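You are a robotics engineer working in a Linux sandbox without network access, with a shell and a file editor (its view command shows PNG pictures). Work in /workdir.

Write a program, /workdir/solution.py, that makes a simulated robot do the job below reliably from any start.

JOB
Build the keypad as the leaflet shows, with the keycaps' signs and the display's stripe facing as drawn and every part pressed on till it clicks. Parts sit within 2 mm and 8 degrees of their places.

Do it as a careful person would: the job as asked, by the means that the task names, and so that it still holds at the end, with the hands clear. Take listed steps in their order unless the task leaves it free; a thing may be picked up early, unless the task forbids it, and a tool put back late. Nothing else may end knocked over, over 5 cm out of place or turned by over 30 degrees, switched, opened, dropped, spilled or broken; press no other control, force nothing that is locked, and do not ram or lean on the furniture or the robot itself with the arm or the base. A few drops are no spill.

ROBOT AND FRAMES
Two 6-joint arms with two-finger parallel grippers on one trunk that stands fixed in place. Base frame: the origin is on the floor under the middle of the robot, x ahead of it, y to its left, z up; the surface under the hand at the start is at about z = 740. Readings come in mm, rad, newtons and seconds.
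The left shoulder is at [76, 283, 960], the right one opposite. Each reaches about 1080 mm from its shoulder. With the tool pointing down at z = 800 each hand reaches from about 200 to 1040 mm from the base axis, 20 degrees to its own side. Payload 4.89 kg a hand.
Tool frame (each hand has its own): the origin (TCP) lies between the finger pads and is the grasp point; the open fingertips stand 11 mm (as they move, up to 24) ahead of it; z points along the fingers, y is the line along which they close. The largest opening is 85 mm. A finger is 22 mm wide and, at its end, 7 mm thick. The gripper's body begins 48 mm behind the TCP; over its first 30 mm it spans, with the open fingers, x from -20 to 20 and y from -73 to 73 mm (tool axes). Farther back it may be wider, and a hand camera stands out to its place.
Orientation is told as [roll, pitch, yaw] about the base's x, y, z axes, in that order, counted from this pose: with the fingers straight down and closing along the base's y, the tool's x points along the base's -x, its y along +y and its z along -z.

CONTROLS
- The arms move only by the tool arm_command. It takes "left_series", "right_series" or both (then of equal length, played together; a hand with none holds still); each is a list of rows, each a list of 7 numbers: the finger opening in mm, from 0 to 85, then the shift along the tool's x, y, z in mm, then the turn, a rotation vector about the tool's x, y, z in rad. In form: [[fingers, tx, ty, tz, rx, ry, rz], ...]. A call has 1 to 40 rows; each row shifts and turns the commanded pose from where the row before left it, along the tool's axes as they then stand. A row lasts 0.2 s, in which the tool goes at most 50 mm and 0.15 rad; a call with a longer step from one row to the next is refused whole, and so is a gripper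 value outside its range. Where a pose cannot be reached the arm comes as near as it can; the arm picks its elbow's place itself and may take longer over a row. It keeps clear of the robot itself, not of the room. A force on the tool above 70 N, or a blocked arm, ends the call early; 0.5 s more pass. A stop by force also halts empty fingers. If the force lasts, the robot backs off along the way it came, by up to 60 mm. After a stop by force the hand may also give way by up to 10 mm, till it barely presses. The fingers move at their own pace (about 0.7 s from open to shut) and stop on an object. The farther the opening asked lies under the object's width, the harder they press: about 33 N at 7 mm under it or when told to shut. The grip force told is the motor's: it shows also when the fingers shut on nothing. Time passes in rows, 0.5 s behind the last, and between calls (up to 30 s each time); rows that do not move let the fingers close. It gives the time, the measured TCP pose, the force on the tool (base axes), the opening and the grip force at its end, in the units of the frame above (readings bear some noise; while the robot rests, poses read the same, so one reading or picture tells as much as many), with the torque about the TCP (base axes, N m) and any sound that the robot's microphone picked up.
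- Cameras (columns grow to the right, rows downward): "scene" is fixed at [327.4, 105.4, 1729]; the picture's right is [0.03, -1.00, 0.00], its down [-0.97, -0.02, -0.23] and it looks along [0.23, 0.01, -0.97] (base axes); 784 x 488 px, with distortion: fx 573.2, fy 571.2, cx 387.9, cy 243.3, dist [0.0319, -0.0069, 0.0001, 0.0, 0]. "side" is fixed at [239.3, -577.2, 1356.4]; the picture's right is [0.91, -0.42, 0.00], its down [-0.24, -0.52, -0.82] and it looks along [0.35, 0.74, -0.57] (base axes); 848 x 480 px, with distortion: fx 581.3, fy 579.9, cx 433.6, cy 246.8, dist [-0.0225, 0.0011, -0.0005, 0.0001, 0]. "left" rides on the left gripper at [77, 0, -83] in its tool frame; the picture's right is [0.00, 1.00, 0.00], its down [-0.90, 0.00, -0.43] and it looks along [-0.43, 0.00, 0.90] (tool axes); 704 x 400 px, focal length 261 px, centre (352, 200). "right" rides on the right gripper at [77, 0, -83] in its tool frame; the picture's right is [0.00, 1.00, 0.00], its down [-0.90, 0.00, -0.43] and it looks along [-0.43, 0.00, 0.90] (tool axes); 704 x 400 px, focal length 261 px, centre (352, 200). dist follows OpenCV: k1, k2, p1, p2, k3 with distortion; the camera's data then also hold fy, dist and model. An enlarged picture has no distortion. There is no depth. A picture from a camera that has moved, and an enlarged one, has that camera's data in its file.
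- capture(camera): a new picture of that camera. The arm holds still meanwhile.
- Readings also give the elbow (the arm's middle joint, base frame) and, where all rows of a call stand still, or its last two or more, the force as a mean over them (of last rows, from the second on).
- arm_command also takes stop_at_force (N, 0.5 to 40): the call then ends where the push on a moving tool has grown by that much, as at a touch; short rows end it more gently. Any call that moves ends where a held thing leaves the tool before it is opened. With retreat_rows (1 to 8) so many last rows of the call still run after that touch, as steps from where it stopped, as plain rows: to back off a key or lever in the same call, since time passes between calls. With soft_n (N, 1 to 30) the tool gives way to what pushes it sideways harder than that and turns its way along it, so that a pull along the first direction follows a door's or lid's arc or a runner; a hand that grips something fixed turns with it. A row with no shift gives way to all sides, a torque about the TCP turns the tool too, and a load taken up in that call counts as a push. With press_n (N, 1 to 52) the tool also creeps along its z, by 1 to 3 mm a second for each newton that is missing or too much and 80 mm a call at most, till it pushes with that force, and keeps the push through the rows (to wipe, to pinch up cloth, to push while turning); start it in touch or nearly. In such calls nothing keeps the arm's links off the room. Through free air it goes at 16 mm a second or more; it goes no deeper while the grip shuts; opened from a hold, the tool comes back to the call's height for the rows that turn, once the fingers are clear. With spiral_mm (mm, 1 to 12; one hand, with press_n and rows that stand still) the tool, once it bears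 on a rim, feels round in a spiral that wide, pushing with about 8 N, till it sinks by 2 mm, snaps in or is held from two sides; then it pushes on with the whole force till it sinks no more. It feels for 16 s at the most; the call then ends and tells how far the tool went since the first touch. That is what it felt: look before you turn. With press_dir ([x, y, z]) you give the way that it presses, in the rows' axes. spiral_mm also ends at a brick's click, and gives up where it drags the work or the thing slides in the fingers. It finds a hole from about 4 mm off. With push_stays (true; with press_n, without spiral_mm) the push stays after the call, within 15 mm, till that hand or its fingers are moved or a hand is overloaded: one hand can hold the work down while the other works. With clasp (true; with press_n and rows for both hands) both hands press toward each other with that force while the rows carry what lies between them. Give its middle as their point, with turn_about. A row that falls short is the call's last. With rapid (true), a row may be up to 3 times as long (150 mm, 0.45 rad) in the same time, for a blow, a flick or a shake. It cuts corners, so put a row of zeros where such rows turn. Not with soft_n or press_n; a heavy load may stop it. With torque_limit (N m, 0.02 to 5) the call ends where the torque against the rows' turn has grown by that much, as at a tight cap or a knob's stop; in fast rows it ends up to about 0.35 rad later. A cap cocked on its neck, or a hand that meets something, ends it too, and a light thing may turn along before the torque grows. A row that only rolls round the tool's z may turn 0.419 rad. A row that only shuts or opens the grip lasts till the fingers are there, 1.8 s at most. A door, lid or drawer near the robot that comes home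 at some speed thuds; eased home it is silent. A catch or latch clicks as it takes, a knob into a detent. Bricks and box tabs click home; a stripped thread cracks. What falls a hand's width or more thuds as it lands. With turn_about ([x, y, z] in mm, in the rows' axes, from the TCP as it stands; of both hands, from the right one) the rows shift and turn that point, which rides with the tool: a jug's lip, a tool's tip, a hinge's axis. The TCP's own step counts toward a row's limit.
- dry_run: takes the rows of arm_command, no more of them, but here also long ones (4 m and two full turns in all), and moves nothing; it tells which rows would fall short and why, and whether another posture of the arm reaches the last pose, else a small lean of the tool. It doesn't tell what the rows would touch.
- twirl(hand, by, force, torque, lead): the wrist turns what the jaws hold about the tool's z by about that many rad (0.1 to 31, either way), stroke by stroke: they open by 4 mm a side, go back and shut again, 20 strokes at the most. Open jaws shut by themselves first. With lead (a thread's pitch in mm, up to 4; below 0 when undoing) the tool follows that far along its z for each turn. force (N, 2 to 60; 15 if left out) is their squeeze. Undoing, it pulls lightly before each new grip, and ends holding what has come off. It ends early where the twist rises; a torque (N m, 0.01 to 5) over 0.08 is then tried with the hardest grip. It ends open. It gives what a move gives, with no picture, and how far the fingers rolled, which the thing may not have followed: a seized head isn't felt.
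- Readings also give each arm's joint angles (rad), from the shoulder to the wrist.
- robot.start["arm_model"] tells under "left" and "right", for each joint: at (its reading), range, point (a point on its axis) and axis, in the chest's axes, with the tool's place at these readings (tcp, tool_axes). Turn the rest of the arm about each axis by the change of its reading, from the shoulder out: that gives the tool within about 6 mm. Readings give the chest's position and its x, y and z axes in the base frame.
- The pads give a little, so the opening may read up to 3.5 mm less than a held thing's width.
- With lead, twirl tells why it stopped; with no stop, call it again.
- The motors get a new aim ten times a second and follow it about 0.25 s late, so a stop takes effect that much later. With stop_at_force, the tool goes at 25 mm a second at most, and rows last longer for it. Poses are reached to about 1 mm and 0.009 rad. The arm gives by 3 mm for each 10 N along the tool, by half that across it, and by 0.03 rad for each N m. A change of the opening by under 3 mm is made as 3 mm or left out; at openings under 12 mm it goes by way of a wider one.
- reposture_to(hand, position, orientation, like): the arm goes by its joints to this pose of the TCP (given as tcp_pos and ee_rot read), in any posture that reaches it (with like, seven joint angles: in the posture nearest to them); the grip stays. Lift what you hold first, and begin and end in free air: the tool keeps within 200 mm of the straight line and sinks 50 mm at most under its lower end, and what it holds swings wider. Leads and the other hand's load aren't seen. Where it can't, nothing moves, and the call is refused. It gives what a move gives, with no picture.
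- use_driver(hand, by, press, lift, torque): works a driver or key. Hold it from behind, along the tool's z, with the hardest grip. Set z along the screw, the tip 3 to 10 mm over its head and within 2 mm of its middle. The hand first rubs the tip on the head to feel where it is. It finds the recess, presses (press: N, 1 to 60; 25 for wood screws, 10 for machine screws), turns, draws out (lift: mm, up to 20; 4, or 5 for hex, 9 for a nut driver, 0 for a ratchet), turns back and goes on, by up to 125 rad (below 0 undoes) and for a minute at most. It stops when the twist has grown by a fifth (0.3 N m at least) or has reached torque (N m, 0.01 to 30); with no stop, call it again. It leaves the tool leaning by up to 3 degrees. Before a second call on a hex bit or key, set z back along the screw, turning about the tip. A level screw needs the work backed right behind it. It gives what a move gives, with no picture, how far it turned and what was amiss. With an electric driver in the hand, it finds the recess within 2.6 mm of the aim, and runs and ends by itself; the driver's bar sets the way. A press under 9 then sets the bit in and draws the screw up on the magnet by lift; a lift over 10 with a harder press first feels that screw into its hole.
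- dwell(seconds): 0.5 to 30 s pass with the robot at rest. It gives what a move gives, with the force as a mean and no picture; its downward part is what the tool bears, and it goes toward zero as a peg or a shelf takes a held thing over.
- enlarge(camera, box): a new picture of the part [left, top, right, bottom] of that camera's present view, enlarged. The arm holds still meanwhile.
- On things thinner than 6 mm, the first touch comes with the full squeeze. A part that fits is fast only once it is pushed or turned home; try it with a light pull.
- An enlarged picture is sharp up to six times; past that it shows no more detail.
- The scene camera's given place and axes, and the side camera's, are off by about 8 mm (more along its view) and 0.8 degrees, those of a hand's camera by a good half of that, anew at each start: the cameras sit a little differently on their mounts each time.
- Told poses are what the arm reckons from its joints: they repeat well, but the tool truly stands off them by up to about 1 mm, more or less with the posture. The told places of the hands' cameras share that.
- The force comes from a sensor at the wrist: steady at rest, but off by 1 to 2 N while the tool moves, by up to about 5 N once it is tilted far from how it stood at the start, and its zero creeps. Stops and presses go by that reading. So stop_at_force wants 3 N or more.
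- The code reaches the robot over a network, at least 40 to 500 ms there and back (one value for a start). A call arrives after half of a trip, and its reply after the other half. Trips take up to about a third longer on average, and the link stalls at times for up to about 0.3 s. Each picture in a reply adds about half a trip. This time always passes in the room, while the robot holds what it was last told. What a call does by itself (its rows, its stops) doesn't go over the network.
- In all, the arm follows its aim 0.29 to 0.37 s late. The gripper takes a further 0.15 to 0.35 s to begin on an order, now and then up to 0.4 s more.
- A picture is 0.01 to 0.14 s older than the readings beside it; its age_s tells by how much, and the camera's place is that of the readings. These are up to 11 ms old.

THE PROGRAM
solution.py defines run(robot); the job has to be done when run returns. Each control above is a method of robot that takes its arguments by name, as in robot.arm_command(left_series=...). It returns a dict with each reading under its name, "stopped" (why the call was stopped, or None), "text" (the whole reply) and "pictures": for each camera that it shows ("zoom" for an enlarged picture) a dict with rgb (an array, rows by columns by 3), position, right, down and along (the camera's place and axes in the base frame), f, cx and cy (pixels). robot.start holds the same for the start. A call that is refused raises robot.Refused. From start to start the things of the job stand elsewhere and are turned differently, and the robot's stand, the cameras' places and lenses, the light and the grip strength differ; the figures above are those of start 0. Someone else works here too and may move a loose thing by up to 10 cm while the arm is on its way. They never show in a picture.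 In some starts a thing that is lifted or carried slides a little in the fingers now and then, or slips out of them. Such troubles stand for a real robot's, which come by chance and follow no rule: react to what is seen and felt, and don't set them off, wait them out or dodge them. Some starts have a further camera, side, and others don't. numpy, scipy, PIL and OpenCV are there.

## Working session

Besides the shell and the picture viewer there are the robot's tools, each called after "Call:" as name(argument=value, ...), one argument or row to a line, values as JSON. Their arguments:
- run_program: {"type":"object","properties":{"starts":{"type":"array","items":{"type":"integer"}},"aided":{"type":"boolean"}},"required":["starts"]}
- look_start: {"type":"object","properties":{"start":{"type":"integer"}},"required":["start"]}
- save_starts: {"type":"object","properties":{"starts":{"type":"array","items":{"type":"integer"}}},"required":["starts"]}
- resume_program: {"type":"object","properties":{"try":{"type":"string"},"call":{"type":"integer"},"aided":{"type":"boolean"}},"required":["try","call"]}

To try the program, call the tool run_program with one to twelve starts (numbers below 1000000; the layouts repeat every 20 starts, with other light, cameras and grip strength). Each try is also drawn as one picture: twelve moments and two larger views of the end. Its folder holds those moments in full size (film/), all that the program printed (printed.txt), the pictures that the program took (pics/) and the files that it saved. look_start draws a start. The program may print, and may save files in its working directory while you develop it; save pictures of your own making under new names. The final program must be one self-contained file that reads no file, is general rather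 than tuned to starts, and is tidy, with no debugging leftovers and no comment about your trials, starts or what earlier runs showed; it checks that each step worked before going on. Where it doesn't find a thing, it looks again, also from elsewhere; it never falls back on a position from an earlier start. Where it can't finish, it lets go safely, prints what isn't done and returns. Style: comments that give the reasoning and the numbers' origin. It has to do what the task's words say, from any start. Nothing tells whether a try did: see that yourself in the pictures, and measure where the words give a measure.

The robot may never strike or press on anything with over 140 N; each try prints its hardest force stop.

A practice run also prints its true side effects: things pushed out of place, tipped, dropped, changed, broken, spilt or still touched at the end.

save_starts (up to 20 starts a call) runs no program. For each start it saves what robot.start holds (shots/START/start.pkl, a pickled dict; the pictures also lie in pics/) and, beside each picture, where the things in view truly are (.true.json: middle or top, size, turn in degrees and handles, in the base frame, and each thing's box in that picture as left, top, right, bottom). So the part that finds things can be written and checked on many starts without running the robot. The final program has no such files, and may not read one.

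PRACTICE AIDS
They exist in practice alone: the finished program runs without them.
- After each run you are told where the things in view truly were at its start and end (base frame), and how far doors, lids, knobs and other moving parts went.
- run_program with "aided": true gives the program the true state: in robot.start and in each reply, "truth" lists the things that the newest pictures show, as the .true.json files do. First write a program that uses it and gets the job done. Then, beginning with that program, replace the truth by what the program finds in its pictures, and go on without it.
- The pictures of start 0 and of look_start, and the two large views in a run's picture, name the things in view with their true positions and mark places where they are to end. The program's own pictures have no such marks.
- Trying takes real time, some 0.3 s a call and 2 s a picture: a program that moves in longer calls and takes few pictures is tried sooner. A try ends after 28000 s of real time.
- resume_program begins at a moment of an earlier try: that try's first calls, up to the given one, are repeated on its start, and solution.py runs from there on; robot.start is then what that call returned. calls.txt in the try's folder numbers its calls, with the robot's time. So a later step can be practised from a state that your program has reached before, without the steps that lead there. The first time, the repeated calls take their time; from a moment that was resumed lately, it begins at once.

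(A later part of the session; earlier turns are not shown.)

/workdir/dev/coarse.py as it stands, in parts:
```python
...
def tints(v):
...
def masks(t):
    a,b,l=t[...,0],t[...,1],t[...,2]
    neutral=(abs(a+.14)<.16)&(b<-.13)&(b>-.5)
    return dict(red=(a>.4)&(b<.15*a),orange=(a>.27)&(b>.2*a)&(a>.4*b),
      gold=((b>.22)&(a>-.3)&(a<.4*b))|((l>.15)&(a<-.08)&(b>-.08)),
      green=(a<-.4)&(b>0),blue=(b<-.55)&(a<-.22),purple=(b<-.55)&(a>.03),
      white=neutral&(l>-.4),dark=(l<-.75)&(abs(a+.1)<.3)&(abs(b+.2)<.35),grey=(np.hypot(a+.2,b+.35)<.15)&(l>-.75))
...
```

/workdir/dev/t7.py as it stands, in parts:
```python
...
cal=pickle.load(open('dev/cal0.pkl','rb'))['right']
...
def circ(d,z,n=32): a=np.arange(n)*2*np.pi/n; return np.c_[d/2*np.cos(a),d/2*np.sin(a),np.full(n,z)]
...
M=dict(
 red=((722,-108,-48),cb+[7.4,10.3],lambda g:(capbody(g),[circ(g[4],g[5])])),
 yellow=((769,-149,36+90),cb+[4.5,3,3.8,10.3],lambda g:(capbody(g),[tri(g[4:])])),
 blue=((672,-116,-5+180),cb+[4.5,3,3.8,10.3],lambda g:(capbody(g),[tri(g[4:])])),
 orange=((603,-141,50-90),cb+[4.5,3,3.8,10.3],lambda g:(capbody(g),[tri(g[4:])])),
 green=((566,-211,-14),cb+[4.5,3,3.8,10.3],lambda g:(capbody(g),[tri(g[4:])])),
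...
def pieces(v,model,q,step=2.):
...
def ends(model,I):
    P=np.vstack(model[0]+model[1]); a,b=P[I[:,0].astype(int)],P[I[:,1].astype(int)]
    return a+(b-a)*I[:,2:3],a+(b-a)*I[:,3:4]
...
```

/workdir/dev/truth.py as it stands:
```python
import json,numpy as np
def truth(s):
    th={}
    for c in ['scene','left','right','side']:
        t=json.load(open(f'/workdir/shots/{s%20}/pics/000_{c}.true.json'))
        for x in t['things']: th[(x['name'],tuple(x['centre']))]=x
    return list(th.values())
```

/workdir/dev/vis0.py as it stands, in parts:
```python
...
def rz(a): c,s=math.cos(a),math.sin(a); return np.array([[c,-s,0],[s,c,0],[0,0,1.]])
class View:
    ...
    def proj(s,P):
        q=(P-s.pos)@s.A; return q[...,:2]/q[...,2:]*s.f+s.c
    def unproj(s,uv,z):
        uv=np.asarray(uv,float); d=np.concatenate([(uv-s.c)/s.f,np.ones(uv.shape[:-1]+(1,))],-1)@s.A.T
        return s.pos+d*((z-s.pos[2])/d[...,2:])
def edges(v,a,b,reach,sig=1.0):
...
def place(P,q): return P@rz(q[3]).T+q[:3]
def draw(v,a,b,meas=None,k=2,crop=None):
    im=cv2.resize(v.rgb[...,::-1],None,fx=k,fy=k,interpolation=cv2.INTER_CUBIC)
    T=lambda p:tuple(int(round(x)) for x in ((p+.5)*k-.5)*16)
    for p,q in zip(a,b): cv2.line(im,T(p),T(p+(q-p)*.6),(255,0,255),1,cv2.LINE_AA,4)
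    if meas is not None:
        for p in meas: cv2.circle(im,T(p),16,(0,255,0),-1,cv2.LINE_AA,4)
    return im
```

View /workdir/view/g.png

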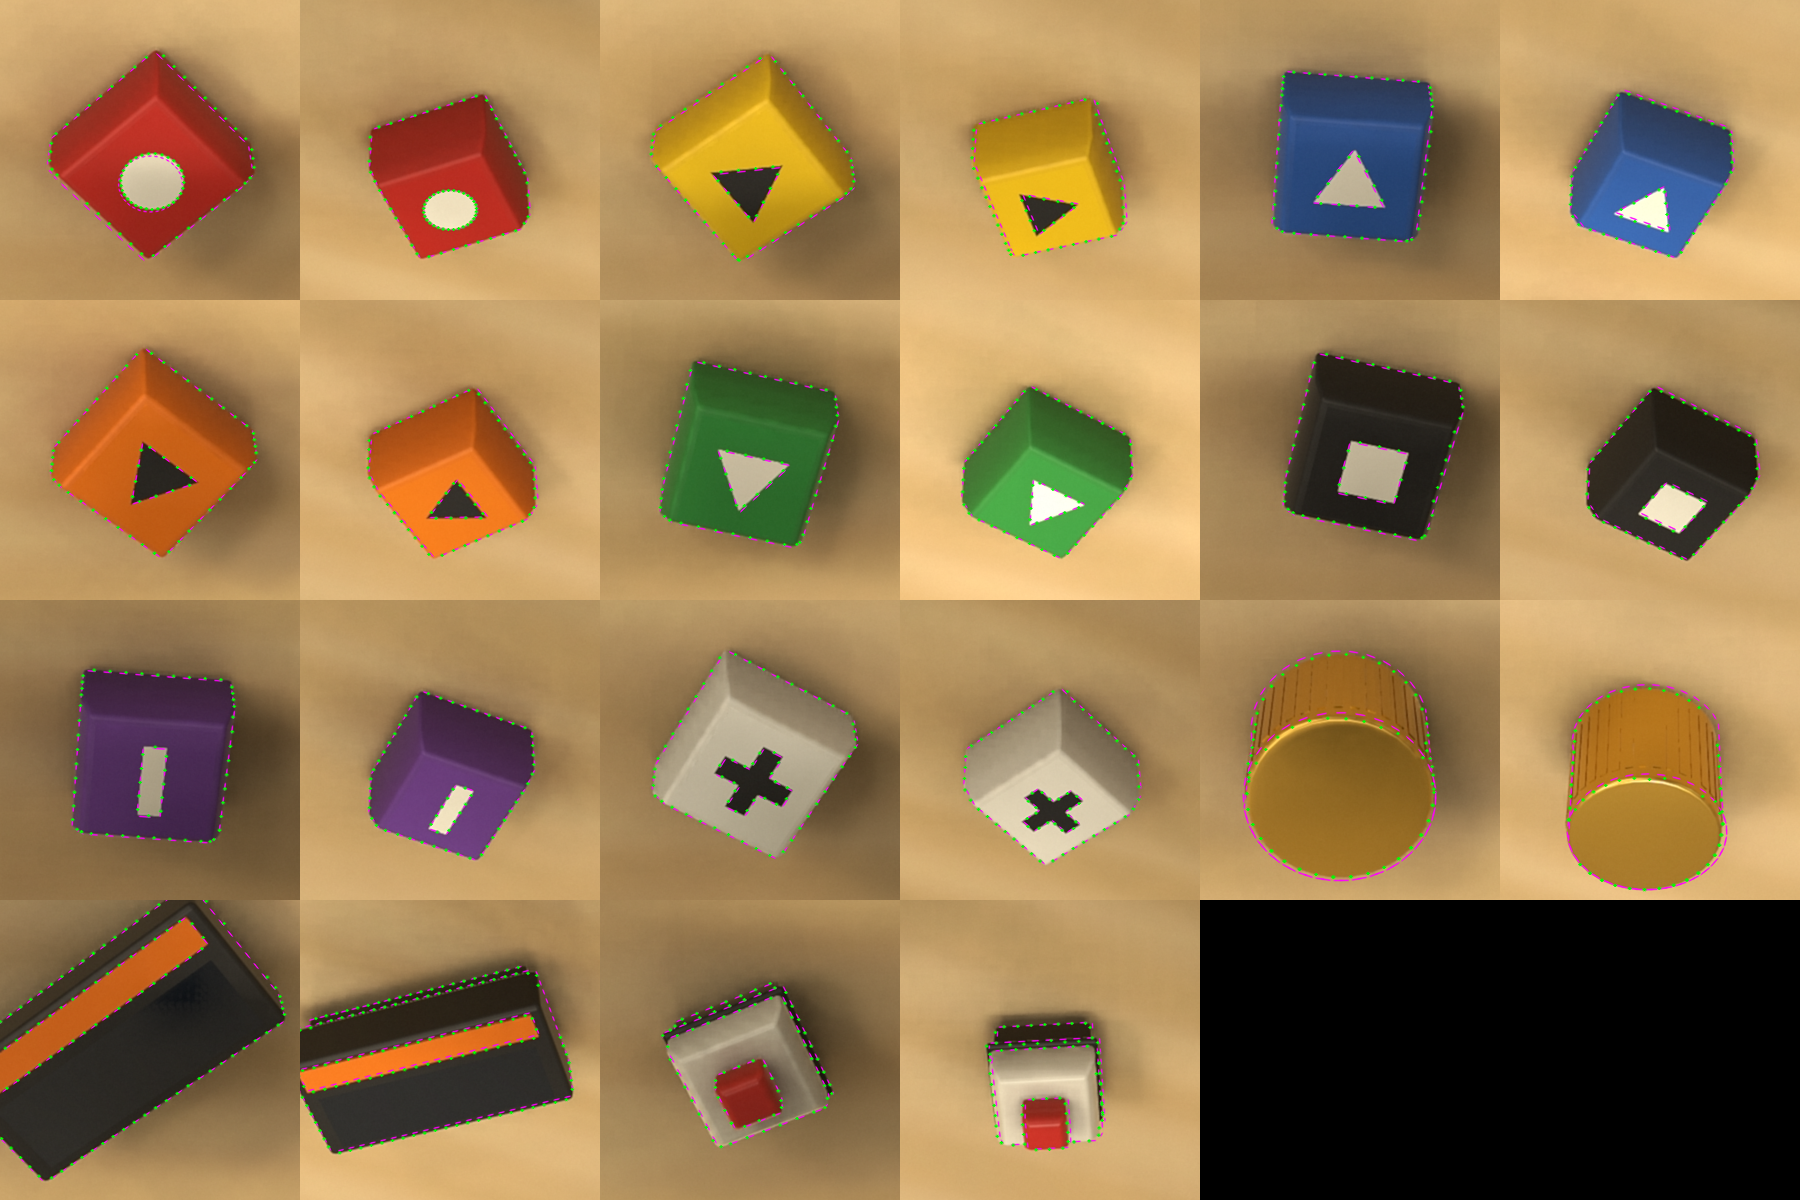

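```bash
cd /workdir; cat > dev/t8.py <<'E'
exec(open('dev/t7.py').read().split("ims=[]")[0])
ims=[]
cq=cal[6:10]
for u in(-47,47):
    V=[View(e['pic'],cal[:6]) for e in L if e['tag']=='shaft%d'%u]
    mk=lambda g:([np.vstack([circ(g[0],3,12),circ(g[0],g[1],12),circ(g[2],g[3],8)])],[])
    g0=np.array([6,9.5,2.4,13.]); x=np.r_[place(np.array([u,31,0.]),cq),cq[3],g0]
    for reach in(12,10,7,5,4,3):
        D=[]
        for v in V:
            I=pieces(v,mk(x[4:]),x[:4],1.5); a,b=ends(mk(x[4:]),I); I=I[(a+b)[:,2]>7]; a,b=ends(mk(x[4:]),I); m,n,ok,c=edges(v,v.proj(place(a,x[:4])),v.proj(place(b,x[:4])),reach); D.append((I,m,n,ok))
        def F(x):
            mod=mk(x[4:]); return np.concatenate([((v.proj(place(sum(ends(mod,I))/2,x[:4]))-m)*n).sum(1)[ok] for v,(I,m,n,ok) in zip(V,D)]+[(x[4:]-g0)*.3,[(x[2]-cq[2])*5,(x[3]-cq[3])*100]])
        x=least_squares(F,x,loss='cauchy',f_scale=.7).x
    print((x[:3]-cq[:3])@rz(cq[3]),x[4:])
    for v,(I,m,n,ok) in list(zip(V,D)):
        a,b=ends(mk(x[4:]),I); ims.append(draw(v,v.proj(place(a,x[:4])),v.proj(place(b,x[:4])),m[ok],1)[100:330,252:452])
cv2.imwrite('view/g.png',np.vstack([np.hstack(ims[i:i+5]) for i in range(0,len(ims),5)]))
E
python3 dev/t8.py
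cat > dev/t9.py <<'E'
import sys; sys.path.insert(0,'dev')
from coarse import *
from truth import truth
COL=['red','orange','gold','green','blue','purple','white','dark']
def blobs2(v):
    t=tints(v); M=masks(t); a,b,l=t[...,0],t[...,1],t[...,2]
    other=np.any([M[c] for c in COL],0)|(b<-.15)
    other=cv2.morphologyEx(other.astype('u1'),cv2.MORPH_CLOSE,np.ones((3,3)))
    out=[]
    for c in cv2.findContours(other,cv2.RETR_EXTERNAL,cv2.CHAIN_APPROX_NONE)[0]:
        c=c[:,0]
        if len(c)<12 or c.min()<1 or (c.max(0)>np.array(other.shape[::-1])-2).any(): continue
        P=v.unproj(c,747)[:,:2].astype('f4'); (x,y),(w,h),ang=cv2.minAreaRect(P)
        if max(w,h)>65 or min(w,h)<9: continue
        m=np.zeros_like(other); cv2.fillConvexPoly(m,cv2.convexHull(c),1); m=m>0
        area=cv2.contourArea(cv2.convexHull(P))
        out.append((np.array([x,y]),area,np.array([M[k][m].mean()*area for k in COL]),l[m].min(),l[m].max()))
    return out,other
rows={}
for s in range(20,30):
    L=pickle.load(open(f'runs/006_start{s}/log.pkl','rb')); T=truth(s); ims=[]
    for e in L:
        v=View(e['pic']); B,o=blobs2(v); ims.append(np.hstack([v.rgb[...,::-1],np.dstack([o*255]*3)]))
        for p,area,f,lo,hi in B:
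            d=[np.hypot(*(np.array(t['centre'][:2])-p)) for t in T]; i=np.argmin(d)
            rows.setdefault(T[i]['name'] if d[i]<18 else '?',[]).append((s,*p,area,*f,lo*100,hi*100))
    if s==23: cv2.imwrite('view/g2.png',np.vstack(ims))
print(COL)
for k,r in rows.items():
    r=np.array(r); print(k,len(r))
    if k=='?': print(r[np.argsort(r[:,6]*10+r[:,11])].round().astype(int))
    else: print(np.percentile(r[:,3:],[0,50,100],axis=0).round().astype(int))
E
python3 dev/t9.py
```

```text
[-46.074  31.146  -0.002] [ 6.117  9.15   2.796 12.913]
[45.971 31.069  0.002] [ 6.113  9.592  1.867 13.486]
['red', 'orange', 'gold', 'green', 'blue', 'purple', 'white', 'dark']
orange keycap 19
[[ 296    0  272    0    0    0    0    0    0 -134  -26]
 [ 357    0  339    0    0    0    0    0    1 -115  -19]
 [ 427    0  410    0    0    0    0    0   11  -97  -11]]
key switch 153
[[ 144    5    0    0    0    0    0   98    0 -185   12]
 [ 211   22    0    0    0    0    0  135    3  -80   24]
 [ 293   36    0    3    0    0    0  166   57  -29   35]]
green keycap 19
[[ 268    0    0    0  214    0    0   13    0 -162   32]
 [ 340    0    0    8  276    0    0   18    0 -120   39]
 [ 420    0    0   26  324    0    0   23   14  -86   43]]
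? 62
[[  24  544  214  870    0  136    0    0    0    0  454   75  -99    8]
 [  20  573  200  951    0  174    0    0    0    0  483  107 -109   49]
 [  27  581 -200  264    0    0    0    0    0    0   63  166 -115   37]
 [  27  574 -202  287    0    0    0    0    0    0   63  174 -149   37]
 [  23  681   70  290    0    0    0    0    0    0   60  191 -167   28]
 [  24  427   33  303    0    0    0    0    0    0   64  193 -179   44]
 [  25  561 -279  321    0    0    0    0    0    0   64  211 -181   43]
 [  21  656  208  300    0    0    0    0    0    0   54  216 -137   45]
 [  25  560 -277  304    0    0    0    0    0    0   60  219 -144   43]
 [  22  711 -138  306    0    0    0    0    0    0   55  223 -155   44]
 [  28  479  -53  329    0    0    0    0    0    0   67  225 -158   44]
 [  20  642   10  326    0    0    0    0    0    0   67  226 -168   46]
 [  28  482  -49  357    0    0    0    0    0    0   66  240 -189   41]
 [  29  676 -104  332    0    0    1    0    0    0   53  238 -154   37]
 [  26  724 -108  341    0    0    0    0    0    0   57  250 -160   46]
 [  20  640   18  336    0    0    0    0    0    0   57  255 -180   45]
 [  24  427   17  351    0    0    0    0    0    0   61  267 -181   46]
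 [  23  672   66  369    0    0    0    0    0    0   61  273 -169   33]
 [  26  658  108  986    0  241    0    0    0    0    0  345 -130   -5]
 [  24  538  214  937    0  310    0    0    0    0    0  538 -131  -24]
 [  28  584  274  927    0  285    0    0    0    0    0  553 -131  -31]
 [  28  588  275  894    0  255    0    0    0    0    0  577 -170  -22]
 [  29  518  172  988    0  301    0    0    0    0    0  581 -118  -18]
 [  23  509  243  896    0  226    0    0    0    0    0  583 -123  -19]
 [  27  489  -11  948    0  280    0    0    0    0    0  589 -143  -28]
 [  20  574  202 1055    0  319    0    0    0    0    0  650 -135  -24]
 [  27  489   -2 1128    0  335    0    0    0    0    0  675 -141  -20]
 [  22  680   66 1117    0  289    0    0    0    0    0  712 -160  -14]
 [  25  713  -13 1124    0  303    0    0    0    0    0  716 -162  -22]
 [  25  703  -22 1045    0  274    0    0    0    0    0  719 -155  -26]
 [  21  502  246 1035    0  215    0    0    0    0    0  745 -127  -14]
 [  22  672   73 1171    0  257    0    0    0    0    0  870 -153  -29]
 [  21  463 -145  379    0    0  322    0    0    0    0    0  -75   20]
 [  24  562 -191  363    0    0  339    0    0    0    0    0  -49   41]
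 [  24  332 -189  360    0    0  348    0    0    0    0    0  -45   40]
 [  29  361 -118  386    0    0  357    0    0    0    0    0  -74   30]
 [  28  528 -234  370    0    0  359    0    0    0    0    0  -65   14]
 [  28  746 -214  382    0    0  369    0    0    0    0    0  -69  -16]
 [  22  607 -192  377    0    0  369    0    0    0    0    0  -44   28]
 [  25  622 -222  386    0    0  372    0    0    0    0    0  -36   47]
 [  26  636 -313  383    0    0  374    0    0    0    0    0  -68    0]
 [  23  655 -269  388    0    0  376    0    0    0    0    0  -57   17]
 [  29  423 -117  410    0    0  380    0    0    0    0    0  -72   31]
 [  26  691 -158  398    0    0  384    0    0    0    0    0  -69   30]
 [  28  529 -234  405    0    0  387    0    0    0    0    0  -82    0]
 [  25  704 -300  400    0    0  390    0    0    0    0    0  -66   13]
 [  23  765 -264  406    0    0  391    0    0    0    0    0  -74   -9]
 [  20  391 -115  407    0    0  395    0    0    0    0    0  -71   36]
 [  27  581  -36  406    0    0  396    0    0    0    0    0  -73   19]
 [  22  623  -46  413    0    0  405    0    0    0    0    0  -80   20]
 [  20  506 -151  427    0    0  410    0    0    0    0    0  -81   10]
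 [  24  563 -190  429    0    0  421    0    0    0    0    0  -77  -11]
 [  27  464   49  437    0    0  423    0    0    0    0    0  -79   11]
 [  27  577  -38  456    0    0  442    0    0    0    0    0  -82  -21]
 [  22  604 -192  457    0    0  444    0    0    0    0    0  -91  -20]
 [  27  463   42  467    0    0  445    0    0    0    0    0  -86  -20]
 [  21  832 -102  463    0    0  449    0    0    0    0    0  -79  -17]
 [  25  625 -223  492    0    0  472    0    0    0    0    0  -96  -26]
 [  27  579  -31  491    0    0  475    0    0    0    0    0  -86   19]
 [  22  632  -59  540    0    0  477    0    0    0    8    0 -109   49]
 [  27  580  -33  545    0    0  523    0    0    0    0    0  -81   -8]
 [  21  836 -104  658    0    0  629    0    0    0    0    0 -113   -7]]
yellow keycap 16
[[ 338    0    0  316    0    0    0    0    0 -162  -13]
 [ 393    0    0  377    0    0    0    0    0 -119   -7]
 [ 534    0    0  511    0    0    0    0    6  -99   -2]]
red keycap 15
[[ 293  224    0    0    0    0    0   18    0 -153   31]
 [ 318  245    2    0    0    0    0   26    0 -120   40]
 [ 406  323   26    0    0    0    0   32    2 -101   45]]
purple keycap 19
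[[ 363    0    0    0    0    0  207   26    0 -145   22]
 [ 435    0    0    0    0    0  264   40    8 -101   38]
 [ 503    0    0    0    0    0  319   58   30  -62   45]]
blue keycap 20
[[ 402    0    0    0    0  202    0   92    0 -142   29]
 [ 455    0    0    0    0  256    0  119   15 -107   41]
 [ 529    0    0    0    0  314    0  162   46  -84   47]]
white keycap 19
[[ 275    0    0    0    0    0    0  257    0 -114   30]
 [ 323    0    0    0    0    0    0  300    5  -95   38]
 [ 416    0    0    0    0    0    0  380   14  -56   43]]
```

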